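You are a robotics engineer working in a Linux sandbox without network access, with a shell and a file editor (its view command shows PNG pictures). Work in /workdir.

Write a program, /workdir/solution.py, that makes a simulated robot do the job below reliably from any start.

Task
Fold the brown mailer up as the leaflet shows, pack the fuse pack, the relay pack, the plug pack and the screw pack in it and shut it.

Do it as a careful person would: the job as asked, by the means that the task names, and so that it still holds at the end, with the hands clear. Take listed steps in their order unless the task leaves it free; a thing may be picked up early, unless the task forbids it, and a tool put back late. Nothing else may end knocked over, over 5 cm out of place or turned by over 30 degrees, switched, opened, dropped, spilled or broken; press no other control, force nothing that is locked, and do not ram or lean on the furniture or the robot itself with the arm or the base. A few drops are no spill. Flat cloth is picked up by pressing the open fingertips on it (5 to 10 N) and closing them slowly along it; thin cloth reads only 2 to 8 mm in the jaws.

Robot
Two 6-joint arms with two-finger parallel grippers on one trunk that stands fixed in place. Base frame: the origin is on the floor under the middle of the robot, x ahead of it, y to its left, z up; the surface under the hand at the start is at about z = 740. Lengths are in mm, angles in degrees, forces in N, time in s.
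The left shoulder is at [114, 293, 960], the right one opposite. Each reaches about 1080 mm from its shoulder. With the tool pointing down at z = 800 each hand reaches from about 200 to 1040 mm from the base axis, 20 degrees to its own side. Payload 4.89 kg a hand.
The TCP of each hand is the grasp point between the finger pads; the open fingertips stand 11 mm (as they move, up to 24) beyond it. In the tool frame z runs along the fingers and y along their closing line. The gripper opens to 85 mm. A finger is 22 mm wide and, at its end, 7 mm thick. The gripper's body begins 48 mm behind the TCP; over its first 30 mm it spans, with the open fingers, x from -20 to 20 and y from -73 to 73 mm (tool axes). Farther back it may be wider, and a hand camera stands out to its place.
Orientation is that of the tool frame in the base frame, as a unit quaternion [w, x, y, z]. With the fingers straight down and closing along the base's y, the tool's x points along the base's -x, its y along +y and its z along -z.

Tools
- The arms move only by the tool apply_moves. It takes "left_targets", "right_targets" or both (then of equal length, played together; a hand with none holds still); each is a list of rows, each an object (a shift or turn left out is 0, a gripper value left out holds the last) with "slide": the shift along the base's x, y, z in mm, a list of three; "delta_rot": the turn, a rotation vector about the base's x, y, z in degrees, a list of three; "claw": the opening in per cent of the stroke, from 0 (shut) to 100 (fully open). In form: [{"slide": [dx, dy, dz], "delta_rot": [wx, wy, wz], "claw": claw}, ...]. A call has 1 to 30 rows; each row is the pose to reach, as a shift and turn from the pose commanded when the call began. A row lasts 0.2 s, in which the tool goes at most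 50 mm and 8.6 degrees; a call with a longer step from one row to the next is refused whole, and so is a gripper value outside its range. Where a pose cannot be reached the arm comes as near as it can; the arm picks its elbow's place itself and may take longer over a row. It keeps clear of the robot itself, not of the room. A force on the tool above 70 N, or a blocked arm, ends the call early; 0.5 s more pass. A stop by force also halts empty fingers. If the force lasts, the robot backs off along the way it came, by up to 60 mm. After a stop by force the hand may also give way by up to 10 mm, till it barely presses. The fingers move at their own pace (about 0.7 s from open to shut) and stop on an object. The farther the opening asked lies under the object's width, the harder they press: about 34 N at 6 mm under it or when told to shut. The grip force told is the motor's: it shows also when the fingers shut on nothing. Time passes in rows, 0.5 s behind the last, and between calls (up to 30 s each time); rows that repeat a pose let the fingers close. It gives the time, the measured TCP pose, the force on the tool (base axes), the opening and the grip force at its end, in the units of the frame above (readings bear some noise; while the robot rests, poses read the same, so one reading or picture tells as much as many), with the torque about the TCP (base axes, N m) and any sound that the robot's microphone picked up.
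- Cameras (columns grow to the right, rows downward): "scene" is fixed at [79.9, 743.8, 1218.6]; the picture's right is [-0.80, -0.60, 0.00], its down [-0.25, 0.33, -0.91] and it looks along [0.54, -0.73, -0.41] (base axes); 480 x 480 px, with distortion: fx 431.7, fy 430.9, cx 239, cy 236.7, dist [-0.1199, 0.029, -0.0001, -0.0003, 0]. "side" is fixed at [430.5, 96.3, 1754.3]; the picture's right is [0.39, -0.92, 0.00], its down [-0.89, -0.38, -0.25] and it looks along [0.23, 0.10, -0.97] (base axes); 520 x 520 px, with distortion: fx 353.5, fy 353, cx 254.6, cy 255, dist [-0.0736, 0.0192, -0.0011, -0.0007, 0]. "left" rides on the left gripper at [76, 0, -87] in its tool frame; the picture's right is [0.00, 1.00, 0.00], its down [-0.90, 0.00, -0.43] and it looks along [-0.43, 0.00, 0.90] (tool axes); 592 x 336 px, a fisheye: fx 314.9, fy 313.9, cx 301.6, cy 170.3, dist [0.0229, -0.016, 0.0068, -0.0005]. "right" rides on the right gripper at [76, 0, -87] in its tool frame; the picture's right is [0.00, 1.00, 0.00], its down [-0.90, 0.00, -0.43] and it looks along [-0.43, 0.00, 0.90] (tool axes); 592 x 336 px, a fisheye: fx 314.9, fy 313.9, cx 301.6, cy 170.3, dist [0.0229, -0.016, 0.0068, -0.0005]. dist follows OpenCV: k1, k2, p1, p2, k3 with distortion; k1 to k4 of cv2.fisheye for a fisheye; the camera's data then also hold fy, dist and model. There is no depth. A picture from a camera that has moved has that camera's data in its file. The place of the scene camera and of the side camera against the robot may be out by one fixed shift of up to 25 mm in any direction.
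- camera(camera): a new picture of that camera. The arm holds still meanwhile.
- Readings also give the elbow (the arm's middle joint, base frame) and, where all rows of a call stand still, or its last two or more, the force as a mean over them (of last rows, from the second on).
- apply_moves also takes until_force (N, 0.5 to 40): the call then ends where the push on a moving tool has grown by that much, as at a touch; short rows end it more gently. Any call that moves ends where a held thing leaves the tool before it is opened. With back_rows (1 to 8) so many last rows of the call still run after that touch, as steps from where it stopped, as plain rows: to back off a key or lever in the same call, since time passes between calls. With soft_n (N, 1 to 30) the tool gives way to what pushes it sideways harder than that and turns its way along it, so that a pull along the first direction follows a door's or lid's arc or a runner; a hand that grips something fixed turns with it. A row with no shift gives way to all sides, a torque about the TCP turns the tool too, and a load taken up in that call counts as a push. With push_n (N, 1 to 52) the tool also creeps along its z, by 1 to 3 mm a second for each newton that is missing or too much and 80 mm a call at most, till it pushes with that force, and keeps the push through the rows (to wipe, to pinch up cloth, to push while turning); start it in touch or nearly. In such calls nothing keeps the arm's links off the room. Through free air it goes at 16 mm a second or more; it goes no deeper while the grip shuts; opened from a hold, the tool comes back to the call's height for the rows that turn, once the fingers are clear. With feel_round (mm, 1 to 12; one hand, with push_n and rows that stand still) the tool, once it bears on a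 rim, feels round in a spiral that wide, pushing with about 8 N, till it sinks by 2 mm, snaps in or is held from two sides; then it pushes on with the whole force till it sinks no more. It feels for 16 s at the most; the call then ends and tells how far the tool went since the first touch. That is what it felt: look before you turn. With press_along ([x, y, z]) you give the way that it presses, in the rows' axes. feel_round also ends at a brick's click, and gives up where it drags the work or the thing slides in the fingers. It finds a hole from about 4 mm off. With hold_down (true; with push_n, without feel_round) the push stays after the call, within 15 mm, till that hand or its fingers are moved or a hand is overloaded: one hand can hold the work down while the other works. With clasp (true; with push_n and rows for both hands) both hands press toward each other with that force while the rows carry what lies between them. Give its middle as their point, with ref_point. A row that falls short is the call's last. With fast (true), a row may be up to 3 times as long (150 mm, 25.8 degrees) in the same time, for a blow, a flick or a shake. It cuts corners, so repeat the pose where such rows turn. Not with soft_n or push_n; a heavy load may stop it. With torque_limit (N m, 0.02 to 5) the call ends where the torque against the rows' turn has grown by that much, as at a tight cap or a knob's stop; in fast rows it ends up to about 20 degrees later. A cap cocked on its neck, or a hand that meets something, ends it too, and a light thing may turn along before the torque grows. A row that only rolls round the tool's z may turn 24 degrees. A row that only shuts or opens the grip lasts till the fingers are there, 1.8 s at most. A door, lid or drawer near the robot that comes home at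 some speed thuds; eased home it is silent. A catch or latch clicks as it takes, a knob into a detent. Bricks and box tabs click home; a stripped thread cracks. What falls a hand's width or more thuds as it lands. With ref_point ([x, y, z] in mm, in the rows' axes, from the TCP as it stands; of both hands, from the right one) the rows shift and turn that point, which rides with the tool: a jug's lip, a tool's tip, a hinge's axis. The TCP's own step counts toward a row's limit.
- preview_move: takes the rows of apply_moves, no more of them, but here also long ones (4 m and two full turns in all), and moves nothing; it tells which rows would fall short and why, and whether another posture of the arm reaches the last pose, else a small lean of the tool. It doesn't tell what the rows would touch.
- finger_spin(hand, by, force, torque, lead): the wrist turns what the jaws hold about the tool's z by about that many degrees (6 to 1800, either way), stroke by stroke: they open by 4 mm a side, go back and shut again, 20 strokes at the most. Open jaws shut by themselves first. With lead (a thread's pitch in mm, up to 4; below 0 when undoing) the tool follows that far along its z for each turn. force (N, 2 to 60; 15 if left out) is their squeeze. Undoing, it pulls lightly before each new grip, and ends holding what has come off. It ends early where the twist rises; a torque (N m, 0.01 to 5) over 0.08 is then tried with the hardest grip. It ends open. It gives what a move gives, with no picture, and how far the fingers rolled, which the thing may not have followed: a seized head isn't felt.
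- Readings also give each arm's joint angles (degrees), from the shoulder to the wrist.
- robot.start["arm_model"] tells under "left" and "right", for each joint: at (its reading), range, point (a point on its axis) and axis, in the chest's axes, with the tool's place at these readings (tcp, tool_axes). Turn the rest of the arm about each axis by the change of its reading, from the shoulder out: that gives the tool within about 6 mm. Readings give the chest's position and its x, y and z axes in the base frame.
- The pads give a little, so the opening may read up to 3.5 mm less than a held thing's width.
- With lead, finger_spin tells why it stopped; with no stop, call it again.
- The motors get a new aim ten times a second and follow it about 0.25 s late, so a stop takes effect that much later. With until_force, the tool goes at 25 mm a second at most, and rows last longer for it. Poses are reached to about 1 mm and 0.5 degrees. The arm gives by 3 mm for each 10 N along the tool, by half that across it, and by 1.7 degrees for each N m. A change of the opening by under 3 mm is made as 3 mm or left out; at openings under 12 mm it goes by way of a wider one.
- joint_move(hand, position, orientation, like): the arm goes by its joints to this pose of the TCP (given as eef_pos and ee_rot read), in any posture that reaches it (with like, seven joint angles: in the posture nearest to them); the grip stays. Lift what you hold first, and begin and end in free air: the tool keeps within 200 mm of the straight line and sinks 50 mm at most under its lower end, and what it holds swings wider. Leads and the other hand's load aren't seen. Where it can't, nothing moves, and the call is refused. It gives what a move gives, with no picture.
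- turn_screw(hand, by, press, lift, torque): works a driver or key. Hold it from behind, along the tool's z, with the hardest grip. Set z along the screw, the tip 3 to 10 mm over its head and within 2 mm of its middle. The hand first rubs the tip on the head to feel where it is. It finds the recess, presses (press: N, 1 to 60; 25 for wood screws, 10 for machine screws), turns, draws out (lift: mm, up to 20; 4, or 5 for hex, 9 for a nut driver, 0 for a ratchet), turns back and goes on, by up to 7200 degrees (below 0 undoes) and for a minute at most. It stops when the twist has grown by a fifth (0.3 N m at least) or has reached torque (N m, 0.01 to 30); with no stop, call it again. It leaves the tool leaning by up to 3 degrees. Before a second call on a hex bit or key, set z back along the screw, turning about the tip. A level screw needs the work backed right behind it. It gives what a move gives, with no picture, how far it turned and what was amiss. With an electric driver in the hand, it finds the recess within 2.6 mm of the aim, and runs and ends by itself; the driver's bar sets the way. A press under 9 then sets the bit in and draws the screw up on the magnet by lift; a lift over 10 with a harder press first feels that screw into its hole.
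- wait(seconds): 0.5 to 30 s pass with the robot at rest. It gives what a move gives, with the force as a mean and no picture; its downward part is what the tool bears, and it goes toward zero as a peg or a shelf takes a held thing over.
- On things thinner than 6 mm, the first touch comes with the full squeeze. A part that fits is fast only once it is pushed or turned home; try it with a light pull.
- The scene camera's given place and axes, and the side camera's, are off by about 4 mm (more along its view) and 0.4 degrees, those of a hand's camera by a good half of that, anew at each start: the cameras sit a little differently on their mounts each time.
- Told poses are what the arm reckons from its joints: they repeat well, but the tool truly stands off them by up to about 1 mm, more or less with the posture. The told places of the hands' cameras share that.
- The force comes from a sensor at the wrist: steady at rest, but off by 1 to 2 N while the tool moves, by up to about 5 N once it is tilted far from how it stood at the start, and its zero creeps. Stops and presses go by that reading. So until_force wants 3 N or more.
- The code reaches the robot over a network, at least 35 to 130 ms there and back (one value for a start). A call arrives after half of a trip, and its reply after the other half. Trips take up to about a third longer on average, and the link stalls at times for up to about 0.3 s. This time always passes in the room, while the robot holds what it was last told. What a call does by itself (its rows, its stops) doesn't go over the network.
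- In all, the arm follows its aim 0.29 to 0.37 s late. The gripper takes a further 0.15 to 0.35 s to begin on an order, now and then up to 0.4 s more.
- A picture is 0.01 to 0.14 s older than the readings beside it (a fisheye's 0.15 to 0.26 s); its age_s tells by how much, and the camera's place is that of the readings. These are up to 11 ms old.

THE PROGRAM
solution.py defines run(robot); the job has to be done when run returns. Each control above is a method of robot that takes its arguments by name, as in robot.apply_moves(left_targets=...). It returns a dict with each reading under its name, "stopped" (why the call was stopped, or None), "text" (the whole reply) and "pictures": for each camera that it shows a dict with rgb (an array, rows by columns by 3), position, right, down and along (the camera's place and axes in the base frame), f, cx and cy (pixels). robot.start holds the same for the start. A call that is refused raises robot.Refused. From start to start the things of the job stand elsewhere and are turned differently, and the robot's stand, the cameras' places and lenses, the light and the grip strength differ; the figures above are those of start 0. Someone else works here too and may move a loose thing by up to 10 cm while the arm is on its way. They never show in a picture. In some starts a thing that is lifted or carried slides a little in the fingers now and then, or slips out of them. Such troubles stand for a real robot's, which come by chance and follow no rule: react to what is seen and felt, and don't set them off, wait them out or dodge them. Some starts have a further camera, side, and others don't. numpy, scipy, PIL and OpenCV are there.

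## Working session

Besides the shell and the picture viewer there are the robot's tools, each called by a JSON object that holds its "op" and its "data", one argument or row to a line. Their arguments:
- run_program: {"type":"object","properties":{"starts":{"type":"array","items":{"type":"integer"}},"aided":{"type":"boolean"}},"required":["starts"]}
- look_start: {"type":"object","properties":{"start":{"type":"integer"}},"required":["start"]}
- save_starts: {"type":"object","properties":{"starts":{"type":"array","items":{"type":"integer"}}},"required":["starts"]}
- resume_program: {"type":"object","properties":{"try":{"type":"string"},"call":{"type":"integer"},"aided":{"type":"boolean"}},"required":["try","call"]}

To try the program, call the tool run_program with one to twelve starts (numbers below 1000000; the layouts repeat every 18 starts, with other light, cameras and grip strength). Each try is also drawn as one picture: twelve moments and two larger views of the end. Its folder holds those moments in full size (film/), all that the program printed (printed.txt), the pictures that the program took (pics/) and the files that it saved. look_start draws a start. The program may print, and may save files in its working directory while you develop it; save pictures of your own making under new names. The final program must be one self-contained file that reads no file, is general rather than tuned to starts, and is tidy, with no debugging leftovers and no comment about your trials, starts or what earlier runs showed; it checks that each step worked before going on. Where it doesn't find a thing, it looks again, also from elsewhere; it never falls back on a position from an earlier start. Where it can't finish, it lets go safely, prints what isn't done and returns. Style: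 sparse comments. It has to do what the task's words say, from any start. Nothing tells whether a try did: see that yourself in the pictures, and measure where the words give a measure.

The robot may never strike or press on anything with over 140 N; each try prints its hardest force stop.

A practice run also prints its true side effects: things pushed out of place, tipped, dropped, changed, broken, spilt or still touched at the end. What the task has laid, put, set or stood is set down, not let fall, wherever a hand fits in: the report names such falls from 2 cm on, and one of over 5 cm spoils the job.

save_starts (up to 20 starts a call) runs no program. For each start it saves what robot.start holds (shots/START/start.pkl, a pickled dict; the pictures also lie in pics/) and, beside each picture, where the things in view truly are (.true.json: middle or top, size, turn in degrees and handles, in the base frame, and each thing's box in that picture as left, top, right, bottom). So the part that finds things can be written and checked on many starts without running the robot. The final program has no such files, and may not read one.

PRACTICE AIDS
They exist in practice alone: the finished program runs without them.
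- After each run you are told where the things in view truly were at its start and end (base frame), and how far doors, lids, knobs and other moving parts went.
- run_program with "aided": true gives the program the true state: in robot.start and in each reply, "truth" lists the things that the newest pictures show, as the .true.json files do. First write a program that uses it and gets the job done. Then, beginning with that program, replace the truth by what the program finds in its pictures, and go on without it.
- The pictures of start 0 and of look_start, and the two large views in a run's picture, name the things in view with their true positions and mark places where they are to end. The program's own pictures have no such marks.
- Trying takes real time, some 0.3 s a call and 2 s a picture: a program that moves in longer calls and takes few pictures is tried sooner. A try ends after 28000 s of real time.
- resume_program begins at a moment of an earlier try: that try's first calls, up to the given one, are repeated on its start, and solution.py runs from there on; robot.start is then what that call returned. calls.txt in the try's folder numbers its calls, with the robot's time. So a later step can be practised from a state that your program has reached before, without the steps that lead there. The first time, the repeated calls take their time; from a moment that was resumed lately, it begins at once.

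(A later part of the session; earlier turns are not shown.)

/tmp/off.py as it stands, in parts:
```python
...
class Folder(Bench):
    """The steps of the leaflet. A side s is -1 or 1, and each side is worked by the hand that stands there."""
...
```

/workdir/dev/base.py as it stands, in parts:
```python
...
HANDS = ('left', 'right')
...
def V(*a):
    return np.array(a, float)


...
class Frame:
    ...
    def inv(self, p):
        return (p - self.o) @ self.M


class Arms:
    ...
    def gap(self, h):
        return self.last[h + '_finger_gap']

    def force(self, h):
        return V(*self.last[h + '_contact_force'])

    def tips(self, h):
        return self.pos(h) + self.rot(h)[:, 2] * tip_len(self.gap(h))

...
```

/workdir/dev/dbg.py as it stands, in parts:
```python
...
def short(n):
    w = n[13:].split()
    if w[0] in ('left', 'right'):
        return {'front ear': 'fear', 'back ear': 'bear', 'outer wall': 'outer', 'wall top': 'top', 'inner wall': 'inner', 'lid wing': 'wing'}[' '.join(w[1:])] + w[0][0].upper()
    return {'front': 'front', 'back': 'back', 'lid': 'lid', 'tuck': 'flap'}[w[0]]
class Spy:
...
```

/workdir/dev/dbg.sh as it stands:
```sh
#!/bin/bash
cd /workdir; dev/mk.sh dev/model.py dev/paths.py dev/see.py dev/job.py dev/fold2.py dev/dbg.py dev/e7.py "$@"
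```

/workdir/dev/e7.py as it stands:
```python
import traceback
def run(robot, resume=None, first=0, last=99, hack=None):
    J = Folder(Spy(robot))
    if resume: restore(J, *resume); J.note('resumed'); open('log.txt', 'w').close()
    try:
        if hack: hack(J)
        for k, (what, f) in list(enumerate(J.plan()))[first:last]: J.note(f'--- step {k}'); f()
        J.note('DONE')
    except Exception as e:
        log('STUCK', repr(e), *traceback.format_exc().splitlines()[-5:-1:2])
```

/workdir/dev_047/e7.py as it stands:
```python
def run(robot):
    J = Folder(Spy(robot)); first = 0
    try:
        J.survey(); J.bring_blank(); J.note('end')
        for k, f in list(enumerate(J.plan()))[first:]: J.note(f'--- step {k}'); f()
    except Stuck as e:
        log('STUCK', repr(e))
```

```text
truly, parts that move: brown mailer right lid wing turns from 90 (shut) to 0 (open) degrees: 0 at the start, -0.1 to 153.3 on the way, 90.2 at the end; brown mailer left inner wall turns from 90 (shut) to 0 (open) degrees: 0 at the start, -0.1 to 99.7 on the way, 85.6 at the end; brown mailer right back ear turns from 90 (shut) to 0 (open) degrees: 0 at the start, -75.4 to 144 on the way, 89.5 at the end; brown mailer left wall top turns from 90 (shut) to 0 (open) degrees: 0 at the start, -0.8 to 98.8 on the way, 93.7 at the end; brown mailer left back ear turns from 90 (shut) to 0 (open) degrees: 0 at the start, -75.4 to 143.9 on the way, 89.5 at the end; brown mailer left lid wing turns from 90 (shut) to 0 (open) degrees: 0 at the start, -0.2 to 152.9 on the way, 90.2 at the end; brown mailer left outer wall turns from 90 (shut) to 0 (open) degrees: -0 at the start, -0.1 to 90.5 on the way, 89.5 at the end; brown mailer right inner wall turns from 90 (shut) to 0 (open) degrees: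 0 at the start, 0 to 99.5 on the way, 85.5 at the end
The mailer is folded, packed and shut.

start 71: the program ran to its end; ended at 761 s after 395 calls; force stops 0; side effects: none; picture: runs/062_start71/film.png
truly, at the start (base frame, mm): brown mailer middle [696.0, 132.0, 741.0], turned 0.0 degrees; fuse pack middle [708.0, 526.0, 748.0], turned 122.0 degrees; brown mailer inside top [696.0, 136.0, 743.0], turned 0.0 degrees; relay pack middle [886.0, 366.0, 748.0], turned 163.0 degrees; plug pack middle [673.0, -192.0, 748.0], turned 179.0 degrees; screw pack middle [803.0, -197.0, 748.0], turned 87.0 degrees; brown mailer tuck flap middle [698.0, 375.0, 741.0], turned to -0.0 degrees (shut 90.0, open 0.0); brown mailer lid middle [697.0, 297.0, 741.0], turned to -0.0 degrees (shut 90.0, open 0.0); brown mailer left lid wing middle [594.0, 298.0, 741.0], turned to 0.0 degrees (shut 90.0, open 0.0); brown mailer right lid wing middle [801.0, 297.0, 741.0], turned to 0.0 degrees (shut 90.0, open 0.0); brown mailer back wall middle [697.0, 215.0, 741.0], turned to -0.0 degrees (shut 90.0, open 0.0); brown mailer left back ear middle [583.0, 215.0, 741.0], turned to 0.0 degrees (shut 90.0, open 0.0); brown mailer right back ear middle [810.0, 213.0, 741.0], turned to 0.0 degrees (shut 90.0, open 0.0); brown mailer left front ear middle [582.0, 50.0, 741.0], turned to -0.0 degrees (shut 90.0, open 0.0); brown mailer left outer wall middle [573.0, 132.0, 741.0], turned to -0.0 degrees (shut 90.0, open 0.0); brown mailer right outer wall middle [819.0, 131.0, 741.0], turned to -0.0 degrees (shut 90.0, open 0.0)
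truly, at the end (base frame, mm): brown mailer middle [623.0, -17.0, 741.0], turned -86.0 degrees; fuse pack middle [622.0, 11.0, 751.0], turned -176.0 degrees; brown mailer inside top [627.0, -17.0, 743.0], turned -86.0 degrees; relay pack middle [622.0, 11.0, 768.0], turned -177.0 degrees; plug pack middle [626.0, -45.0, 751.0], turned -177.0 degrees; screw pack middle [626.0, -44.0, 768.0], turned 4.0 degrees; brown mailer right wall top middle [629.0, -107.0, 800.0], turned to 94.0 degrees (shut 90.0, open 0.0); brown mailer right front ear middle [598.0, -109.0, 770.0], turned to 89.5 degrees (shut 90.0, open 0.0); brown mailer right outer wall middle [629.0, -110.0, 771.0], turned to 89.6 degrees (shut 90.0, open 0.0); brown mailer right lid wing middle [629.0, -99.0, 778.0], turned to 88.8 degrees (shut 90.0, open 0.0); brown mailer right inner wall middle [629.0, -103.0, 771.0], turned to 85.4 degrees (shut 90.0, open 0.0); brown mailer left wall top middle [618.0, 73.0, 800.0], turned to 92.8 degrees (shut 90.0, open 0.0); brown mailer right back ear middle [659.0, -105.0, 769.0], turned to 89.5 degrees (shut 90.0, open 0.0); brown mailer left outer wall middle [617.0, 76.0, 771.0], turned to 89.5 degrees (shut 90.0, open 0.0); brown mailer left front ear middle [587.0, 71.0, 770.0], turned to 89.5 degrees (shut 90.0, open 0.0); brown mailer left lid wing middle [619.0, 65.0, 778.0], turned to 89.2 degrees (shut 90.0, open 0.0)
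truly, parts that move: brown mailer tuck flap turns from 90 (shut) to 0 (open) degrees: -0 at the start, -0.3 to 121.9 on the way, 89.3 at the end; brown mailer lid turns from 90 (shut) to 0 (open) degrees: -0 at the start, -2.5 to 90.4 on the way, 90.3 at the end; brown mailer left lid wing turns from 90 (shut) to 0 (open) degrees: 0 at the start, 0 to 151.2 on the way, 89.2 at the end; brown mailer right lid wing turns from 90 (shut) to 0 (open) degrees: 0 at the start, 0 to 151.5 on the way, 88.8 at the end; brown mailer back wall turns from 90 (shut) to 0 (open) degrees: -0 at the start, -0 to 161.5 on the way, 91.1 at the end; brown mailer left back ear turns from 90 (shut) to 0 (open) degrees: 0 at the start, -75.4 to 144.6 on the way, 89.5 at the end; brown mailer right back ear turns from 90 (shut) to 0 (open) degrees: 0 at the start, -75.4 to 142.7 on the way, 89.5 at the end; brown mailer left front ear turns from 90 (shut) to 0 (open) degrees: -0 at the start, -70.8 to 141.1 on the way, 89.5 at the end
The mailer is folded, packed and shut.
```

```bash
cd /workdir; cat > dev/ends.py <<'EOF'
import sys, glob
from PIL import Image, ImageDraw
runs = sorted(sum((glob.glob(f'/workdir/runs/{r}_start*') for r in sys.argv[2:]), []))
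tiles = []
for r in runs:
    pics = sorted(glob.glob(r + '/pics/*.png'))
    a, b = [Image.open(p).convert('RGB') for p in pics[-4:-2]]
    t = Image.new('RGB', (600, 170))
    t.paste(a.resize((300, 170)), (0, 0)); t.paste(b.resize((300, 170)), (300, 0))
    ImageDraw.Draw(t).text((3, 3), r.split('/')[-1], fill='yellow')
    tiles.append(t)
cols = 3
out = Image.new('RGB', (600 * cols, 170 * -(-len(tiles) // cols)))
for k, t in enumerate(tiles): out.paste(t, (600 * (k % cols), 170 * (k // cols)))
out.save(sys.argv[1])
EOF
ls runs/062_start64/pics | tail -10; python3 dev/ends.py dev/a.png 061 062
```

```text
443_left.json
443_left.png
455_left.json
455_left.png
458_left.json
458_left.png
461_left.json
461_left.png
466_right.json
466_right.png
```

View /workdir/dev/a.png

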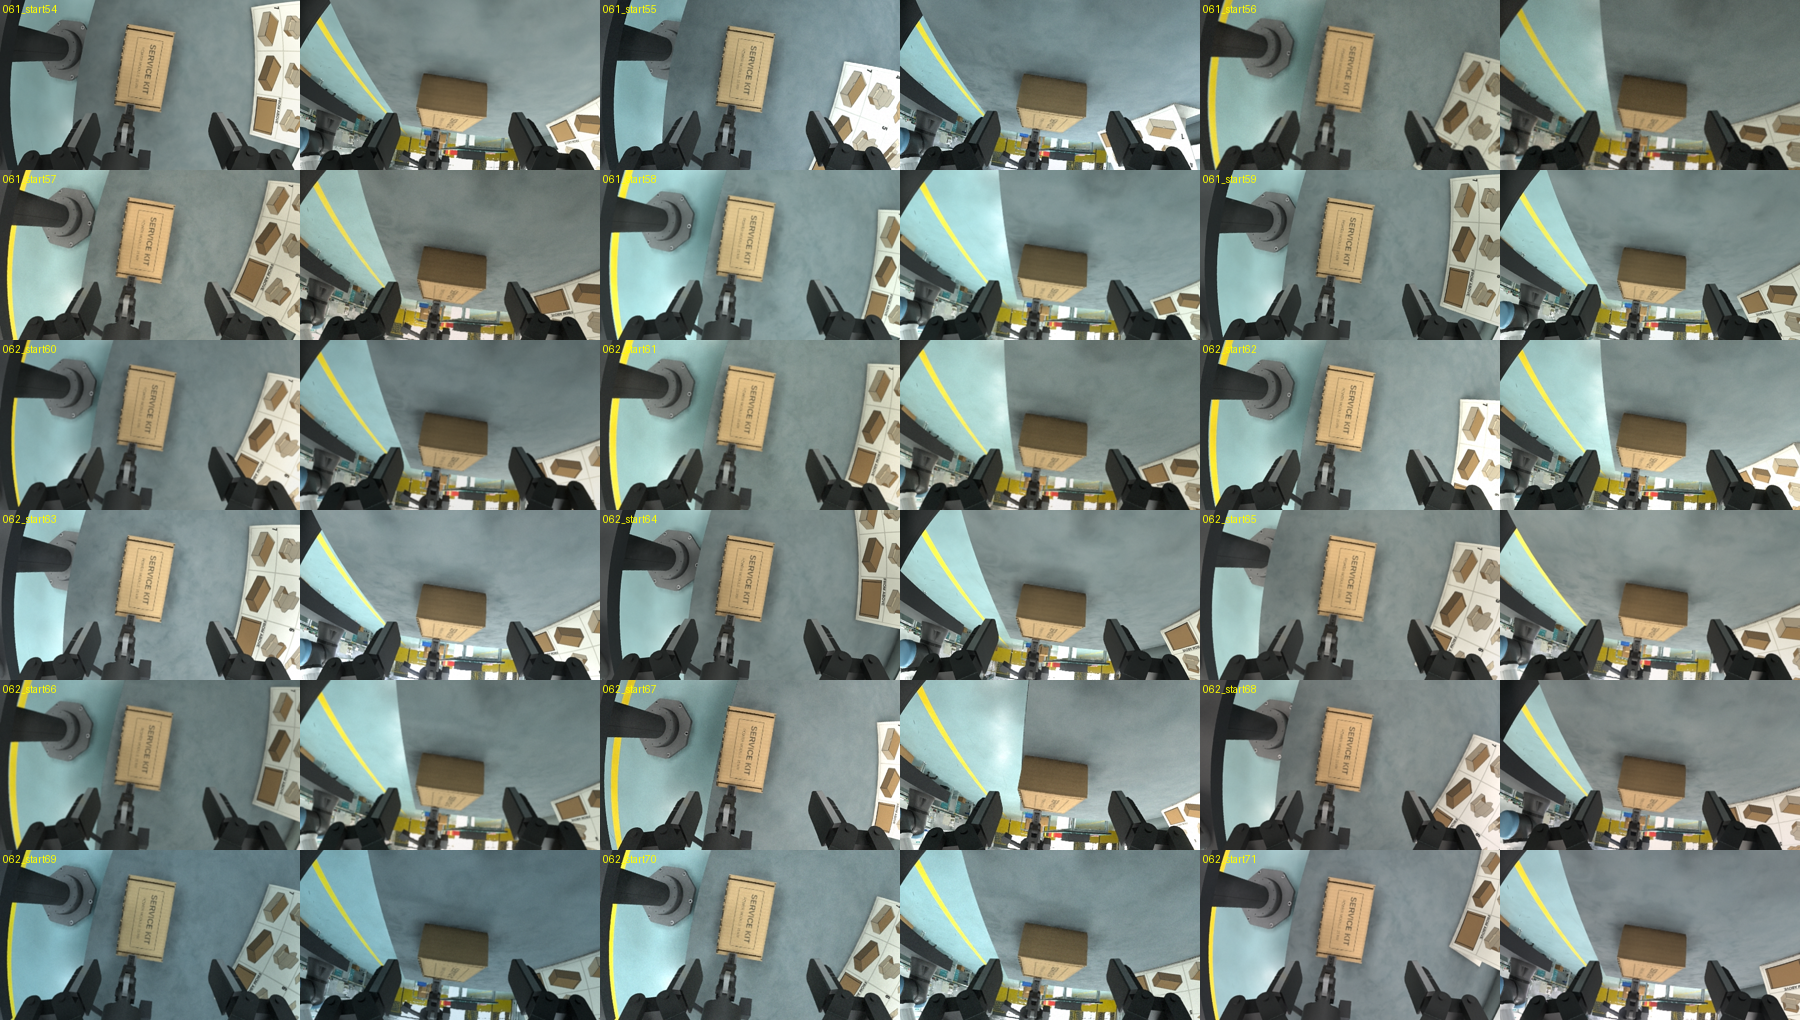

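```bash
cd /workdir; dev/dbg.sh; python3 -m py_compile solution.py; cat dev/S; cat dev/T; cat dev/L
```

```text
#!/usr/bin/env python3
# compact summary of runs: anomalies only
import sys, glob, re, os
runs = sorted(os.listdir('/workdir/runs'))
ns = sys.argv[1:] or [runs[-1][:3]]
for d in sorted(sum((glob.glob(f'/workdir/runs/{n}*') for n in ns), [])):
    if not os.path.exists(d + '/log.txt'): print(d, 'no log'); continue
    L = open(d + '/log.txt').read().splitlines(); step = '-'; shares = []
    print('==', os.path.basename(d), L[-1][:14], *[l.split('] ')[1].split('|')[0] for l in L if 'limits' in l])
    for l in L:
        m = re.search(r'--- step (\S+)', l)
        if m: step = m.group(1)
        bad = re.search('STUCK|RETRY|SLIP|MOVED|Error', l) or 'STOP' in l and 'held thing' not in l
        m = re.search(r'share (\S+) spread (\S+)(?:\s+err \[([^\]]*)\] (\S+))?', l)
        if m:
            shares.append(float(m.group(1)))
            bad = bad or shares[-1] < .75 or 'search=True' in l and len(shares) > 1
            if m.group(3): bad = bad or max(map(abs, map(float, m.group(3).split()[:2]))) > 2.5 or abs(float(m.group(4))) > 1.6
        m = re.search(r'box \[([^\]]*)\] (\S+) t(\d+)', l)
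        if m and step not in '-0' and '---' not in l and not (step == '1' and re.search(' (slid|scooped|up) ', l)): bad = bad or max(map(abs, map(float, m.group(1).split()[:2]))) > 5 or abs(float(m.group(2))) > 3 or int(m.group(3)) > 2
        m = re.search(r'(at \d+|stowed) .*err \[([^\]]*)\]', l)
        if m: bad = bad or max(map(abs, map(float, m.group(2).split()))) > (5 if 'stowed' in l else 3)
        if re.search(r'(at \d+|stowed)', l) and ' h' not in l: bad = True
        if bad: print(f' {step:>2}', l[:170])
    lid = re.findall(r'lid=(?:-?\d+/)?(-?\d+)', '\n'.join(L))
    if shares: print('    shares', min(shares), sorted(shares)[len(shares) // 2], 'lid', lid[-3:])
#!/usr/bin/env python3
import glob,re,sys
for d in sorted(sum((glob.glob(f'/workdir/runs/{n}*') for n in sys.argv[1:]), [])):
    out=''; st={}
    for l in open(d+'/log.txt'):
        for k,v in re.findall(r'(inner|top)[LR]=(\d+)',l.split('|')[0]):
            if 'fit' not in l: st[k]=v
        if ' opened' in l: out+='\n   '+d[-3:]+(' L' if '| l' in l and 'outerL' in l else ' R')
        m=re.search(r'\[\s*(-?\d+)\s+(-?\d+)\s+(-?\d+)\] F\[([^\]]*)\] g(\d+)',l)
        if ' bent ' in l and 'flap' not in l: out+=f" | B{l.split()[3]} i{st.get('inner')} t{st.get('top')}" + (f" u{m.group(1)} z{m.group(3)} g{m.group(5)}" if m else '')
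        if 'dragged' in l: out+=' d'+l.split()[3]+(f"(F{m.group(4).split()[-1]})" if m else '')
        if 'click' in l: out+=' CLICK'+str(l.count('click'))
        if 'limit at' in l: out+=' STOP70'
        if 'seated' in l: out+=f" => i{st.get('inner')} t{st.get('top')}"
    print(out,end='')
print()
#!/bin/bash
# show logs of the last run call (all of its starts), or of the run named
n=${1:-$(ls /workdir/runs | tail -1 | cut -c1-3)}
for d in /workdir/runs/$n*; do echo "== $d"; cat $d/log.txt; done
```

{"op": "run_program", "data": {
  "starts": [64,69,55,66],
  "aided": true
}}

```text
start 64: the program ran to its end; ended at 731 s after 380 calls; force stops 0; side effects: none; picture: runs/063_start64/film.png
truly, at the start (base frame, mm): brown mailer middle [602.0, 111.0, 741.0], turned -55.0 degrees; fuse pack middle [535.0, 393.0, 748.0], turned 96.0 degrees; brown mailer inside top [606.0, 113.0, 743.0], turned -55.0 degrees; relay pack middle [716.0, 461.0, 748.0], turned -135.0 degrees; plug pack middle [553.0, -189.0, 748.0], turned -100.0 degrees; screw pack middle [690.0, -242.0, 748.0], turned -61.0 degrees; brown mailer left inner wall middle [494.0, 265.0, 741.0], turned to 0.0 degrees (shut 90.0, open 0.0); brown mailer left back ear middle [604.0, 251.0, 741.0], turned to 0.0 degrees (shut 90.0, open 0.0); brown mailer left wall top middle [513.0, 239.0, 741.0], turned to 0.0 degrees (shut 90.0, open 0.0); brown mailer right front ear middle [600.0, -29.0, 741.0], turned to -0.0 degrees (shut 90.0, open 0.0); brown mailer left outer wall middle [532.0, 212.0, 741.0], turned to -0.0 degrees (shut 90.0, open 0.0); brown mailer left lid wing middle [679.0, 291.0, 741.0], turned to 0.0 degrees (shut 90.0, open 0.0); brown mailer right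 wall top middle [692.0, -16.0, 741.0], turned to 0.0 degrees (shut 90.0, open 0.0); brown mailer front wall middle [534.0, 63.0, 741.0], turned to 0.0 degrees (shut 90.0, open 0.0); brown mailer right outer wall middle [673.0, 10.0, 741.0], turned to -0.0 degrees (shut 90.0, open 0.0); brown mailer right inner wall middle [710.0, -43.0, 741.0], turned to 0.0 degrees (shut 90.0, open 0.0)
truly, at the end (base frame, mm): brown mailer middle [564.0, -17.0, 741.0], turned -87.0 degrees; fuse pack middle [563.0, 11.0, 751.0], turned -178.0 degrees; relay pack middle [562.0, 12.0, 768.0], turned -176.0 degrees; plug pack middle [567.0, -46.0, 751.0], turned -177.0 degrees; screw pack middle [568.0, -45.0, 768.0], turned 4.0 degrees; brown mailer right wall top middle [569.0, -107.0, 800.0], turned to 93.8 degrees (shut 90.0, open 0.0); brown mailer right outer wall middle [569.0, -110.0, 771.0], turned to 89.5 degrees (shut 90.0, open 0.0); brown mailer right lid wing middle [569.0, -99.0, 778.0], turned to 89.8 degrees (shut 90.0, open 0.0); brown mailer right inner wall middle [568.0, -103.0, 771.0], turned to 85.5 degrees (shut 90.0, open 0.0); brown mailer right back ear middle [598.0, -105.0, 769.0], turned to 89.5 degrees (shut 90.0, open 0.0); brown mailer left wall top middle [558.0, 73.0, 800.0], turned to 93.5 degrees (shut 90.0, open 0.0); brown mailer left outer wall middle [558.0, 76.0, 771.0], turned to 89.5 degrees (shut 90.0, open 0.0); brown mailer left back ear middle [588.0, 75.0, 769.0], turned to 89.5 degrees (shut 90.0, open 0.0); brown mailer left lid wing middle [559.0, 65.0, 778.0], turned to 90.1 degrees (shut 90.0, open 0.0); brown mailer left inner wall middle [559.0, 69.0, 771.0], turned to 85.8 degrees (shut 90.0, open 0.0); brown mailer left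 front ear middle [528.0, 71.0, 770.0], turned to 89.5 degrees (shut 90.0, open 0.0)
truly, parts that move: brown mailer left inner wall turns from 90 (shut) to 0 (open) degrees: 0 at the start, 0 to 111 on the way, 85.8 at the end; brown mailer left back ear turns from 90 (shut) to 0 (open) degrees: 0 at the start, -76.1 to 145.5 on the way, 89.5 at the end; brown mailer left wall top turns from 90 (shut) to 0 (open) degrees: 0 at the start, -0.8 to 99.4 on the way, 93.5 at the end; brown mailer right front ear turns from 90 (shut) to 0 (open) degrees: -0 at the start, -73 to 143.4 on the way, 89.5 at the end; brown mailer left outer wall turns from 90 (shut) to 0 (open) degrees: -0 at the start, -0 to 90.5 on the way, 89.5 at the end; brown mailer left lid wing turns from 90 (shut) to 0 (open) degrees: 0 at the start, 0 to 152.8 on the way, 90.1 at the end; brown mailer right wall top turns from 90 (shut) to 0 (open) degrees: 0 at the start, 0 to 99.3 on the way, 93.8 at the end; brown mailer front wall turns from 90 (shut) to 0 (open) degrees: 0 at the start, 0 to 159.3 on the way, 89.2 at the end

start 69: the program ran to its end; ended at 732 s after 396 calls; force stops 0; side effects: none; picture: runs/063_start69/film.png
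truly, at the start (base frame, mm): brown mailer middle [582.0, -37.0, 741.0], turned -95.0 degrees; fuse pack middle [725.0, 245.0, 748.0], turned -85.0 degrees; brown mailer inside top [586.0, -38.0, 743.0], turned -95.0 degrees; relay pack middle [742.0, 168.0, 748.0], turned -168.0 degrees; plug pack middle [636.0, -408.0, 748.0], turned -126.0 degrees; screw pack middle [736.0, -233.0, 748.0], turned -72.0 degrees; brown mailer left inner wall middle [598.0, 150.0, 741.0], turned to 0.0 degrees (shut 90.0, open 0.0); brown mailer left wall top middle [595.0, 118.0, 741.0], turned to 0.0 degrees (shut 90.0, open 0.0); brown mailer left outer wall middle [592.0, 85.0, 741.0], turned to -0.0 degrees (shut 90.0, open 0.0); brown mailer left front ear middle [510.0, 82.0, 741.0], turned to -0.0 degrees (shut 90.0, open 0.0); brown mailer left back ear middle [673.0, 69.0, 741.0], turned to 0.0 degrees (shut 90.0, open 0.0); brown mailer right inner wall middle [567.0, -225.0, 741.0], turned to 0.0 degrees (shut 90.0, open 0.0); brown mailer right wall top middle [570.0, -193.0, 741.0], turned to 0.0 degrees (shut 90.0, open 0.0); brown mailer right back ear middle [655.0, -157.0, 741.0], turned to 0.0 degrees (shut 90.0, open 0.0); brown mailer right outer wall middle [572.0, -160.0, 741.0], turned to -0.0 degrees (shut 90.0, open 0.0); brown mailer left lid wing middle [756.0, 52.0, 741.0], turned to 0.0 degrees (shut 90.0, open 0.0)
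truly, at the end (base frame, mm): brown mailer middle [618.0, -8.0, 741.0], turned -86.0 degrees; fuse pack middle [616.0, 21.0, 751.0], turned 4.0 degrees; brown mailer inside top [622.0, -7.0, 743.0], turned -86.0 degrees; relay pack middle [616.0, 21.0, 768.0], turned -175.0 degrees; plug pack middle [621.0, -35.0, 751.0], turned -176.0 degrees; screw pack middle [621.0, -36.0, 768.0], turned 4.0 degrees; brown mailer right wall top middle [625.0, -97.0, 800.0], turned to 93.8 degrees (shut 90.0, open 0.0); brown mailer left wall top middle [611.0, 82.0, 800.0], turned to 92.8 degrees (shut 90.0, open 0.0); brown mailer right front ear middle [594.0, -100.0, 770.0], turned to 89.5 degrees (shut 90.0, open 0.0); brown mailer right outer wall middle [625.0, -101.0, 771.0], turned to 89.6 degrees (shut 90.0, open 0.0); brown mailer right lid wing middle [625.0, -89.0, 778.0], turned to 89.9 degrees (shut 90.0, open 0.0); brown mailer right inner wall middle [625.0, -94.0, 771.0], turned to 85.5 degrees (shut 90.0, open 0.0); brown mailer left outer wall middle [611.0, 86.0, 771.0], turned to 89.5 degrees (shut 90.0, open 0.0); brown mailer left front ear middle [580.0, 80.0, 770.0], turned to 89.5 degrees (shut 90.0, open 0.0); brown mailer left lid wing middle [612.0, 75.0, 778.0], turned to 89.4 degrees (shut 90.0, open 0.0); brown mailer right back ear middle [655.0, -95.0, 769.0], turned to 89.5 degrees (shut 90.0, open 0.0)
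truly, parts that move: brown mailer left inner wall turns from 90 (shut) to 0 (open) degrees: 0 at the start, -0.1 to 109.4 on the way, 86.5 at the end; brown mailer left wall top turns from 90 (shut) to 0 (open) degrees: 0 at the start, -0.9 to 98.8 on the way, 92.8 at the end; brown mailer left outer wall turns from 90 (shut) to 0 (open) degrees: -0 at the start, -0 to 90.5 on the way, 89.5 at the end; brown mailer left front ear turns from 90 (shut) to 0 (open) degrees: -0 at the start, -71.8 to 144.6 on the way, 89.5 at the end; brown mailer left back ear turns from 90 (shut) to 0 (open) degrees: 0 at the start, -76.3 to 143.4 on the way, 89.5 at the end; brown mailer right inner wall turns from 90 (shut) to 0 (open) degrees: 0 at the start, 0 to 100 on the way, 85.5 at the end; brown mailer right wall top turns from 90 (shut) to 0 (open) degrees: 0 at the start, 0 to 99 on the way, 93.8 at the end; brown mailer right back ear turns from 90 (shut) to 0 (open) degrees: 0 at the start, -76.3 to 143 on the way, 89.5 at the end

start 55: the program ran to its end; ended at 790 s after 429 calls; force stops 0; side effects: none; picture: runs/063_start55/film.png
truly, at the start (base frame, mm): brown mailer middle [616.0, 5.0, 741.0], turned -178.0 degrees; fuse pack middle [524.0, 243.0, 748.0], turned -22.0 degrees; brown mailer inside top [616.0, 1.0, 743.0], turned -178.0 degrees; relay pack middle [605.0, 209.0, 748.0], turned -85.0 degrees; plug pack middle [595.0, -318.0, 748.0], turned 100.0 degrees; screw pack middle [591.0, -455.0, 748.0], turned -178.0 degrees; brown mailer right front ear middle [500.0, 84.0, 741.0], turned to -0.0 degrees (shut 90.0, open 0.0); brown mailer front wall middle [614.0, 88.0, 741.0], turned to 0.0 degrees (shut 90.0, open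 0.0); brown mailer tuck flap middle [623.0, -239.0, 741.0], turned to -0.0 degrees (shut 90.0, open 0.0); brown mailer right outer wall middle [493.0, 1.0, 741.0], turned to -0.0 degrees (shut 90.0, open 0.0); brown mailer right wall top middle [460.0, 0.0, 741.0], turned to 0.0 degrees (shut 90.0, open 0.0); brown mailer lid middle [621.0, -161.0, 741.0], turned to -0.0 degrees (shut 90.0, open 0.0); brown mailer right lid wing middle [517.0, -164.0, 741.0], turned to 0.0 degrees (shut 90.0, open 0.0); brown mailer right inner wall middle [428.0, -1.0, 741.0], turned to 0.0 degrees (shut 90.0, open 0.0); brown mailer left front ear middle [727.0, 90.0, 741.0], turned to -0.0 degrees (shut 90.0, open 0.0); brown mailer left lid wing middle [724.0, -158.0, 741.0], turned to 0.0 degrees (shut 90.0, open 0.0)
truly, at the end (base frame, mm): brown mailer middle [587.0, 1.0, 741.0], turned -86.0 degrees; fuse pack middle [586.0, 29.0, 751.0], turned 3.0 degrees; brown mailer inside top [591.0, 1.0, 743.0], turned -86.0 degrees; relay pack middle [586.0, 30.0, 768.0], turned 4.0 degrees; plug pack middle [590.0, -27.0, 751.0], turned -176.0 degrees; screw pack middle [591.0, -28.0, 768.0], turned -177.0 degrees; brown mailer left wall top middle [582.0, 91.0, 800.0], turned to 93.2 degrees (shut 90.0, open 0.0); brown mailer right wall top middle [593.0, -89.0, 800.0], turned to 93.3 degrees (shut 90.0, open 0.0); brown mailer left outer wall middle [581.0, 94.0, 771.0], turned to 89.5 degrees (shut 90.0, open 0.0); brown mailer right outer wall middle [593.0, -93.0, 771.0], turned to 89.5 degrees (shut 90.0, open 0.0); brown mailer right front ear middle [563.0, -91.0, 770.0], turned to 89.5 degrees (shut 90.0, open 0.0); brown mailer left front ear middle [551.0, 89.0,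 770.0], turned to 89.5 degrees (shut 90.0, open 0.0); brown mailer left lid wing middle [583.0, 82.0, 778.0], turned to 90.4 degrees (shut 90.0, open 0.0); brown mailer left inner wall middle [582.0, 87.0, 771.0], turned to 86.1 degrees (shut 90.0, open 0.0); brown mailer left back ear middle [611.0, 93.0, 769.0], turned to 89.5 degrees (shut 90.0, open 0.0); brown mailer right lid wing middle [593.0, -81.0, 778.0], turned to 88.9 degrees (shut 90.0, open 0.0)
truly, parts that move: brown mailer right front ear turns from 90 (shut) to 0 (open) degrees: -0 at the start, -72.1 to 142.9 on the way, 89.5 at the end; brown mailer front wall turns from 90 (shut) to 0 (open) degrees: 0 at the start, 0 to 159.1 on the way, 89.2 at the end; brown mailer tuck flap turns from 90 (shut) to 0 (open) degrees: -0 at the start, -0.1 to 122.6 on the way, 89.4 at the end; brown mailer right outer wall turns from 90 (shut) to 0 (open) degrees: -0 at the start, -0 to 90.4 on the way, 89.5 at the end; brown mailer right wall top turns from 90 (shut) to 0 (open) degrees: 0 at the start, 0 to 99.2 on the way, 93.3 at the end; brown mailer lid turns from 90 (shut) to 0 (open) degrees: -0 at the start, -2.6 to 90.2 on the way, 90.2 at the end; brown mailer right lid wing turns from 90 (shut) to 0 (open) degrees: 0 at the start, 0 to 151.3 on the way, 88.9 at the end; brown mailer right inner wall turns from 90 (shut) to 0 (open) degrees: 0 at the start, 0 to 110.1 on the way, 86 at the end

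start 66: the program ran to its end; ended at 778 s after 411 calls; force stops 0; side effects: none; picture: runs/063_start66/film.png
truly, at the start (base frame, mm): brown mailer middle [821.0, -45.0, 741.0], turned 108.0 degrees; fuse pack middle [706.0, 236.0, 748.0], turned -27.0 degrees; brown mailer inside top [818.0, -46.0, 743.0], turned 108.0 degrees; relay pack middle [685.0, 317.0, 748.0], turned -168.0 degrees; plug pack middle [874.0, -356.0, 748.0], turned 54.0 degrees; screw pack middle [683.0, -304.0, 748.0], turned -148.0 degrees; brown mailer tuck flap middle [590.0, -120.0, 741.0], turned to -0.0 degrees (shut 90.0, open 0.0); brown mailer right lid wing middle [632.0, 2.0, 741.0], turned to 0.0 degrees (shut 90.0, open 0.0); brown mailer left lid wing middle [696.0, -195.0, 741.0], turned to 0.0 degrees (shut 90.0, open 0.0); brown mailer right back ear middle [708.0, 38.0, 741.0], turned to 0.0 degrees (shut 90.0, open 0.0); brown mailer right inner wall middle [763.0, 134.0, 741.0], turned to 0.0 degrees (shut 90.0, open 0.0); brown mailer lid middle [664.0, -96.0, 741.0], turned to -0.0 degrees (shut 90.0, open 0.0); brown mailer right wall top middle [773.0, 104.0, 741.0], turned to 0.0 degrees (shut 90.0, open 0.0); brown mailer right outer wall middle [783.0, 72.0, 741.0], turned to -0.0 degrees (shut 90.0, open 0.0); brown mailer left back ear middle [779.0, -178.0, 741.0], turned to 0.0 degrees (shut 90.0, open 0.0); brown mailer back wall middle [742.0, -71.0, 741.0], turned to -0.0 degrees (shut 90.0, open 0.0)
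truly, at the end (base frame, mm): brown mailer middle [624.0, 3.0, 741.0], turned -87.0 degrees; fuse pack middle [623.0, 31.0, 751.0], turned 3.0 degrees; brown mailer inside top [628.0, 3.0, 743.0], turned -87.0 degrees; relay pack middle [623.0, 32.0, 768.0], turned -177.0 degrees; plug pack middle [626.0, -26.0, 751.0], turned 3.0 degrees; screw pack middle [626.0, -26.0, 768.0], turned -176.0 degrees; brown mailer left wall top middle [618.0, 93.0, 800.0], turned to 93.2 degrees (shut 90.0, open 0.0); brown mailer right wall top middle [629.0, -87.0, 800.0], turned to 93.9 degrees (shut 90.0, open 0.0); brown mailer left outer wall middle [618.0, 97.0, 771.0], turned to 89.5 degrees (shut 90.0, open 0.0); brown mailer left front ear middle [588.0, 91.0, 770.0], turned to 89.5 degrees (shut 90.0, open 0.0); brown mailer right front ear middle [598.0, -88.0, 770.0], turned to 89.5 degrees (shut 90.0, open 0.0); brown mailer left lid wing middle [619.0, 85.0, 778.0], turned to 89.7 degrees (shut 90.0, open 0.0); brown mailer left inner wall middle [619.0, 89.0, 771.0], turned to 86.1 degrees (shut 90.0, open 0.0); brown mailer right outer wall middle [629.0, -90.0, 771.0], turned to 89.6 degrees (shut 90.0, open 0.0); brown mailer left back ear middle [648.0, 95.0, 769.0], turned to 89.5 degrees (shut 90.0, open 0.0); brown mailer right lid wing middle [629.0, -78.0, 778.0], turned to 90.4 degrees (shut 90.0, open 0.0)
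truly, parts that move: brown mailer tuck flap turns from 90 (shut) to 0 (open) degrees: -0 at the start, -0.2 to 122.1 on the way, 89.3 at the end; brown mailer right lid wing turns from 90 (shut) to 0 (open) degrees: 0 at the start, 0 to 153.3 on the way, 90.4 at the end; brown mailer left lid wing turns from 90 (shut) to 0 (open) degrees: 0 at the start, 0 to 152.3 on the way, 89.7 at the end; brown mailer right back ear turns from 90 (shut) to 0 (open) degrees: 0 at the start, -75.6 to 143.9 on the way, 89.5 at the end; brown mailer right inner wall turns from 90 (shut) to 0 (open) degrees: 0 at the start, 0 to 100.4 on the way, 85.4 at the end; brown mailer lid turns from 90 (shut) to 0 (open) degrees: -0 at the start, -2.7 to 90.3 on the way, 90.3 at the end; brown mailer right wall top turns from 90 (shut) to 0 (open) degrees: 0 at the start, 0 to 99.2 on the way, 93.9 at the end; brown mailer right outer wall turns from 90 (shut) to 0 (open) degrees: -0 at the start, -0 to 90.4 on the way, 89.6 at the end
```

```bash
cd /workdir; dev/S 063 | cut -c1-200; dev/T 063; grep -n "top[LR]=\|--- step" runs/063_start64/log.txt | awk -F: '$1>60' | grep -v " fit " | cut -c1-170 | tail -48
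```

```text
== 063_start55 [429 790s] DON limits 380 872  
  1 [39 55s] SLIP  | l [  86 -327   19] F[1 0 4] g32
  1 [70 97s] fit search=False share 0.73 spread 0.4  err [ 1.1  0.2 -0.8] -0.4
 10 [200 404s] RETRY latch  | box [0.1 1.6 1.1] 1 t0
 13 [247 482s] RETRY latch  | box [0.5 1.7 1.1] 1 t0
    shares 0.73 0.96 lid ['90', '90', '90']
== 063_start64 [380 731s] DON limits 432 852  
    shares 0.88 0.95 lid ['90', '90', '90']
== 063_start66 [411 778s] DON limits 536 1012  
    shares 0.85 0.96 lid ['90', '90', '90']
== 063_start69 [396 732s] DON limits 476 900  
    shares 0.83 0.96 lid ['90', '90', '90']

   t55 L | B16.9 i76 t88 u-86 z25 g19 d3 d6 d9 d11(F32) d12 | B18.0 i110 t70 u-90 z25 g10 d3 d6 d9 CLICK2 => i92 t89
   t55 R | B18.5 i76 t88 u86 z25 g19 d3 d6 d9 d11 d12(F33) | B17.4 i110 t70 u91 z25 g9 d3 d6 d9 CLICK2 => i90 t90
   t64 L | B27.4 i111 t69 u-90 z26 g9 d3 d6 d9(F34) CLICK2 => i91 t90
   t64 R | B35.8 i100 t80 u90 z22 g10 d3 => i93 t86
   t66 L | B25.3 i110 t70 u-91 z26 g9 d3 d6 d9(F30) CLICK2 => i90 t90
   t66 R | B31.4 i100 t80 u90 z19 g9 d3(F2) => i89 t92
   t69 L | B14.5 i109 t71 u-90 z24 g9 d3 d6 CLICK2 => i92 t88
   t69 R | B40.9 i100 t80 u89 z24 g10 d3 => i91 t88
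63:[151 327s] --- step 9  | l [-135    1  165] F[-1  0 -1] g30
65:[156 336s] scooped  innerL=2 outerL=2 topL=3 | l [-231    0    5] F[-5 -2  0] g46
66:[157 342s] side  innerL=8 outerL=71 topL=8 | l [-131    1  116] F[-2  0  0] g46
69:[161 347s] --- step 10  | l [-135   -1  165] F[-1  0  1] g30
70:[162 351s] entry  outerL=36 topL=1 | l [-184  -16   45] F[-1  3 -1] g0
71:[164 356s] opened  bearL=90 fearL=90 front=89 innerL=12 outerL=90 topL=39 | l [-86 -16  80] F[-1  2  2] g56
72:[170 366s] bent 27.4  innerL=111 topL=69 | l [-90 -15  26] F[-5 -2 16] g9
74:[172 368s] dragged 6  innerL=109 topL=71
75:[173 369s] dragged 9  innerL=100 topL=81 | l [-90 -16  24] F[-6 -6 34] g10 heard: click, click
76:[176 375s] seated  innerL=91 topL=90 | l [-88 -16  61] F[-1 -3 22] g0
78:[180 380s] --- step 11  | l [-133    0  165] F[-1  0  0] g30
79:[182 386s] held  innerL=87 topL=94 | l [-96 -16  55] F[-3 -2 31] g16 | r [27 -1  6] F[ 1 -2 23] g0
81:[187 392s] --- step 12  | r [133  -1 165] F[0 1 1] g30
83:[192 400s] scooped  innerR=2 outerR=3 topR=2 | r [230   0   6] F[ 7 -2  1] g46
84:[193 407s] side  innerR=8 outerR=71 topR=9 | r [129   1 115] F[2 0 2] g46
87:[197 411s] --- step 13  | r [135  -1 165] F[0 1 1] g30
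88:[198 415s] entry  outerR=36 topR=1 | r [185 -16  44] F[-2  0  2] g0
89:[200 420s] opened  fearR=90 innerR=12 outerR=90 topR=38 | r [ 86 -16  80] F[-1  1  3] g56
90:[206 432s] bent 35.8  bearR=90 innerR=100 topR=80 | r [ 90 -15  22] F[-1  1  7] g10
92:[210 438s] seated  innerR=93 topR=86 | r [ 88 -16  62] F[ 1 -5 20] g0
94:[214 443s] --- step 14  | r [133  -1 165] F[-1  1  0] g30
96:[221 455s] --- step 15  | l [-345   19  215] F[-1  0  0] g30 | r [314 -17 216] F[0 1 1] g30
104:[243 488s] --- step 16  | l [-133   -2  165] F[-1  1  0] g30
112:[265 518s] --- step 17  | l [-133   -1  165] F[0 0 0] g29
120:[287 549s] --- step 18  | box [-1.6  0.4  0.3] -0 t0 | r [133  -1 165] F[0 1 0] g30
128:[309 578s] --- step 19  | r [132   0 165] F[-1  0  1] g30
130:[312 580s] --- step 20 
133:[317 588s] --- step 21 
138:[327 617s] --- step 22  | r [134  -1 165] F[0 1 1] g29
139:[329 622s] held  innerR=89 topR=92 | r [ 96 -16  55] F[-1 -9 31] g16
141:[334 629s] --- step 23  innerR=87 topR=94 | l [-133   -1  165] F[-1  0  0] g30
146:[344 659s] --- step 24  | l [-135    0  165] F[-1  0  0] g30
151:[356 684s] --- step 25  | l [-134    0  165] F[-1 -1  0] g30
159:[373 719s] --- step 26  | l [-133    0  164] F[-2  0  0] g30
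```

```bash
cd /workdir; for r in 062_start64 062_start69 062_start65; do echo $r; awk '{printf "%s%s%s ", ($4=="camera"?"C":($4=="wait"?"w":"")), $1, ($4=="apply_moves"?":"int($2):"")}' runs/$r/calls.txt | cut -c900-; echo; done
```

```text
062_start64
0:294 151:295 152:302 153:303 154:306 155:311 156:318 157:319 158:322 159:325 w160 C161 162:328 163:330 164:331 165:333 166:336 w167 C168 169:344 170:345 171:353 172:354 173:357 174:362 175:368 176:369 177:372 178:375 w179 C180 181:382 182:386 183:389 w184 C185 186:392 187:393 188:395 189:397 190:399 191:406 192:408 193:409 w194 C195 196:414 197:416 198:419 199:422 200:424 201:425 202:426 203:427 204:429 205:430 206:431 207:432 208:434 209:436 210:438 211:439 212:442 w213 C214 215:446 216:448 217:449 218:451 219:453 w220 C221 222:456 223:457 224:458 225:460 226:462 227:469 228:471 229:472 w230 C231 232:477 233:479 234:482 235:485 236:487 237:489 238:490 239:491 240:493 241:499 242:500 243:502 244:503 245:506 246:508 247:509 248:512 w249 C250 251:514 252:516 253:519 w254 C255 256:521 257:524 258:527 w259 C260 261:529 w262 C263 264:531 265:533 266:535 267:538 268:541 w269 C270 271:545 272:548 273:549 274:551 w275 C276 277:555 w278 C279 280:560 w281 C282 283:563 w284 C285 286:565 287:567 288:569 289:572 290:573 w291 C292 293:577 294:579 295:580 296:582 w297 C298 299:586 w300 C301 302:590 w303 C304 305:592 w306 C307 308:594 309:596 310:598 311:600 312:601 w313 C314 315:605 316:608 317:610 318:611 w319 C320 321:615 w322 C323 324:620 w325 C326 327:622 w328 C329 330:624 331:626 332:628 333:630 334:631 w335 C336 337:635 338:638 339:639 340:641 w341 C342 343:645 w344 C345 346:647 w347 C348 349:652 350:653 351:655 w352 C353 354:662 355:669 356:673 357:675 358:680 w359 C360 361:684 w362 C363 364:689 365:690 366:692 367:693 368:696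 w369 C370 371:704 372:710 373:715 374:717 375:723 w376 C377 378:727 w379 C380 381:730 382:732 383:737 384:739 385:741 386:743 387:746 w388 C389 390:749 w391 C392 393:754 394:757 395:760 396:764 397:766 398:773 399:774 400:776 401:779 w402 C403 404:784 w405 C406 407:787 w408 C409 410:790 411:792 412:795 w413 C414 415:797 416:800 

062_start69
 150:290 151:297 152:298 153:300 154:305 155:312 156:313 157:316 158:318 w159 C160 161:327 162:331 163:334 w164 C165 166:337 167:338 168:340 169:341 170:344 171:350 172:352 173:354 w174 C175 176:359 177:361 178:363 179:366 180:368 181:370 182:372 183:374 184:375 185:376 186:377 187:380 188:381 189:382 190:385 w191 C192 193:389 194:391 195:392 196:394 197:395 w198 C199 200:398 201:399 202:400 203:402 204:404 205:411 206:413 207:415 w208 C209 210:420 211:422 212:424 213:427 214:428 215:430 216:431 217:432 218:438 219:439 220:440 221:443 222:445 223:445 224:448 w225 C226 227:451 228:452 229:455 w230 C231 232:457 233:460 234:463 w235 C236 237:465 w238 C239 240:467 241:469 242:471 243:473 244:477 w245 C246 247:481 248:484 249:485 250:487 w251 C252 253:491 w254 C255 256:496 w257 C258 259:498 w260 C261 262:500 263:502 264:504 265:505 266:506 w267 C268 269:510 270:512 271:514 272:516 w273 C274 275:520 w276 C277 278:524 w279 C280 281:526 w282 C283 284:528 285:530 286:532 287:534 288:535 w289 C290 291:539 292:542 293:544 294:546 w295 C296 297:550 w298 C299 300:554 w301 C302 303:556 w304 C305 306:558 307:560 308:562 309:564 310:565 w311 C312 313:568 314:571 315:572 316:574 w317 C318 319:578 w320 C321 322:580 w323 C324 325:584 326:586 327:587 w328 C329 330:594 331:601 332:605 333:608 334:613 w335 C336 337:616 w338 C339 340:621 341:622 342:624 343:626 344:629 w345 C346 347:636 348:643 349:647 350:650 351:655 w352 C353 354:658 w355 C356 357:662 358:663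 359:669 360:671 361:673 362:675 363:678 w364 C365 366:681 w367 C368 369:685 370:688 371:690 372:695 373:697 374:704 375:705 376:707 377:710 w378 C379 380:715 w381 C382 383:717 w384 C385 386:720 387:722 388:725 w389 C390 391:727 392:730 

062_start65
149:298 150:301 w151 C152 153:309 154:310 155:317 156:318 157:321 158:326 159:332 160:334 161:336 162:339 w163 C164 165:347 166:351 167:354 w168 C169 170:357 171:358 172:360 173:361 174:364 175:371 176:373 177:375 w178 C179 180:380 181:383 182:385 183:388 184:389 185:391 186:393 187:395 188:396 189:397 190:398 191:399 192:401 193:404 194:406 195:406 196:409 w197 C198 199:415 200:417 201:418 202:420 203:422 w204 C205 206:425 207:426 208:427 209:429 210:431 211:438 212:440 213:442 w214 C215 216:447 217:449 218:452 219:455 220:457 221:458 222:460 223:462 224:463 225:469 226:470 227:472 228:474 229:476 230:477 231:480 w232 C233 234:483 235:484 236:487 w237 C238 239:490 240:492 241:494 w242 C243 244:496 w245 C246 247:499 248:500 249:502 250:505 251:508 w252 C253 254:512 255:515 256:516 257:519 w258 C259 260:523 w261 C262 263:528 w264 C265 266:530 w267 C268 269:533 270:534 271:536 272:539 273:541 w274 C275 276:545 277:547 278:549 279:551 w280 C281 282:555 w283 C284 285:560 w286 C287 288:562 w289 C290 291:564 292:566 293:568 294:570 295:571 w296 C297 298:575 299:579 300:580 301:582 w302 C303 304:586 w305 C306 307:590 w308 C309 310:593 w311 C312 313:595 314:597 315:599 316:601 317:602 w318 C319 320:606 321:608 322:610 323:612 w324 C325 326:616 w327 C328 329:618 w330 C331 332:623 333:625 334:627 w335 C336 337:634 338:641 339:645 340:648 341:654 w342 C343 344:658 w345 C346 347:663 348:665 349:668 350:669 351:672 w352 C353 354:680 355:686 356:691 357:693 358:698 w359 C360 361:702 w362 C363 364:706 365:707 366:713 367:715 368:716 369:718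 370:722 w371 C372 373:725 w374 C375 376:730 377:732 378:734 379:739 380:741 381:747 382:749 383:751 384:754 w385 C386 387:759 w388 C389 390:762 w391 C392 393:766 394:768 395:771 w396 C397 398:773 399:776 
```

```bash
cd /workdir; cat > dev/peek.py <<'EOF'

def run(robot):
    J = Folder(Spy(robot))
    for c in ('left', 'right', 'scene'):
        J.A.robot.camera(camera=c)
    T = J.A.robot.T
    m = T.get('brown mailer')
    print({short(n): t['now'] for n, t in T.items() if 'now' in t})
    if m:
        B = Frame(V(*m['centre']) - (0, 0, 1.3), m['yaw'])
        print(m['centre'], m['yaw'], [(h, B.inv(J.A.tips(h)), J.A.force(h), J.A.gap(h)) for h in HANDS])
EOF
dev/dbg.sh dev/peek.py
```

```text
(no output)
```

{"op": "resume_program", "data": {
  "try": "062_start64",
  "call": 368,
  "aided": true
}}

```text
start 64: the program ran to its end; ended at 697 s after 3 calls; force stops 0; side effects: sk box right roll is still touched; picture: runs/064_start64/film.png
truly, at the start (base frame, mm): brown mailer middle [602.0, 111.0, 741.0], turned -55.0 degrees; fuse pack middle [535.0, 393.0, 748.0], turned 96.0 degrees; brown mailer inside top [606.0, 113.0, 743.0], turned -55.0 degrees; relay pack middle [716.0, 461.0, 748.0], turned -135.0 degrees; plug pack middle [553.0, -189.0, 748.0], turned -100.0 degrees; screw pack middle [690.0, -242.0, 748.0], turned -61.0 degrees; brown mailer left inner wall middle [494.0, 265.0, 741.0], turned to 0.0 degrees (shut 90.0, open 0.0); brown mailer left back ear middle [604.0, 251.0, 741.0], turned to 0.0 degrees (shut 90.0, open 0.0); brown mailer left wall top middle [513.0, 239.0, 741.0], turned to 0.0 degrees (shut 90.0, open 0.0); brown mailer right front ear middle [600.0, -29.0, 741.0], turned to -0.0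 degrees (shut 90.0, open 0.0); brown mailer left outer wall middle [532.0, 212.0, 741.0], turned to -0.0 degrees (shut 90.0, open 0.0); brown mailer left lid wing middle [679.0, 291.0, 741.0], turned to 0.0 degrees (shut 90.0, open 0.0); brown mailer right wall top middle [692.0, -16.0, 741.0], turned to 0.0 degrees (shut 90.0, open 0.0); brown mailer front wall middle [534.0, 63.0, 741.0], turned to 0.0 degrees (shut 90.0, open 0.0); brown mailer right outer wall middle [673.0, 10.0, 741.0], turned to -0.0 degrees (shut 90.0, open 0.0); brown mailer right inner wall middle [710.0, -43.0, 741.0], turned to 0.0 degrees (shut 90.0, open 0.0)
truly, at the end (base frame, mm): brown mailer middle [562.0, -13.0, 741.0], turned -87.0 degrees; fuse pack middle [561.0, 15.0, 751.0], turned -177.0 degrees; brown mailer inside top [566.0, -13.0, 743.0], turned -87.0 degrees; relay pack middle [561.0, 15.0, 768.0], turned -176.0 degrees; plug pack middle [565.0, -41.0, 751.0], turned -177.0 degrees; screw pack middle [565.0, -42.0, 768.0], turned 3.0 degrees; brown mailer right wall top middle [567.0, -102.0, 801.0], turned to 84.0 degrees (shut 90.0, open 0.0); brown mailer right outer wall middle [567.0, -106.0, 771.0], turned to 90.4 degrees (shut 90.0, open 0.0); brown mailer right inner wall middle [567.0, -99.0, 772.0], turned to 95.3 degrees (shut 90.0, open 0.0); brown mailer right back ear middle [597.0, -101.0, 770.0], turned to 90.0 degrees (shut 90.0, open 0.0); brown mailer right lid wing middle [601.0, -94.0, 854.0], turned to 89.2 degrees (shut 90.0, open 0.0); brown mailer left lid wing middle [612.0, 93.0, 853.0], turned to 0.2 degrees (shut 90.0, open 0.0); brown mailer front wall middle [508.0, -16.0, 771.0], turned to 89.5 degrees (shut 90.0, open 0.0); brown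 mailer left wall top middle [557.0, 77.0, 800.0], turned to 93.9 degrees (shut 90.0, open 0.0); brown mailer lid middle [618.0, -10.0, 853.0], turned to -1.4 degrees (shut 90.0, open 0.0); brown mailer back wall middle [616.0, -10.0, 771.0], turned to 89.6 degrees (shut 90.0, open 0.0)
truly, parts that move: brown mailer left inner wall turns from 90 (shut) to 0 (open) degrees: 0 at the start, 0 to 109.3 on the way, 85.4 at the end; brown mailer left back ear turns from 90 (shut) to 0 (open) degrees: 0 at the start, -76.2 to 143.1 on the way, 90 at the end; brown mailer left wall top turns from 90 (shut) to 0 (open) degrees: 0 at the start, -0.8 to 99.2 on the way, 93.9 at the end; brown mailer right front ear turns from 90 (shut) to 0 (open) degrees: -0 at the start, -72.6 to 142.8 on the way, 90 at the end; brown mailer left outer wall turns from 90 (shut) to 0 (open) degrees: -0 at the start, -0.1 to 90.4 on the way, 89.5 at the end; brown mailer left lid wing turns from 90 (shut) to 0 (open) degrees: 0 at the start, 0 to 0.3 on the way, 0.2 at the end; brown mailer right wall top turns from 90 (shut) to 0 (open) degrees: 0 at the start, 0 to 99.2 on the way, 84 at the end; brown mailer front wall turns from 90 (shut) to 0 (open) degrees: 0 at the start, 0 to 159.2 on the way, 89.5 at the end
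{'topR': 84.0, 'outerR': 90.4, 'fearR': 90.0, 'innerR': 95.3, 'bearR': 90.0, 'wingR': 89.2, 'wingL': 0.2, 'front': 89.5, 'topL': 93.9, 'lid': -1.4, 'back': 89.6}
[562.0, -13.0, 741.0] -87.0 [('left', array([-133.2,   -0.8,  165.9]), array([-0.5,  1.6, -0.5]), 29.4), ('right', array([ 98.2, -17.4,  55.8]), array([-6. ,  0.8, 34.8]), 16.4)]
```

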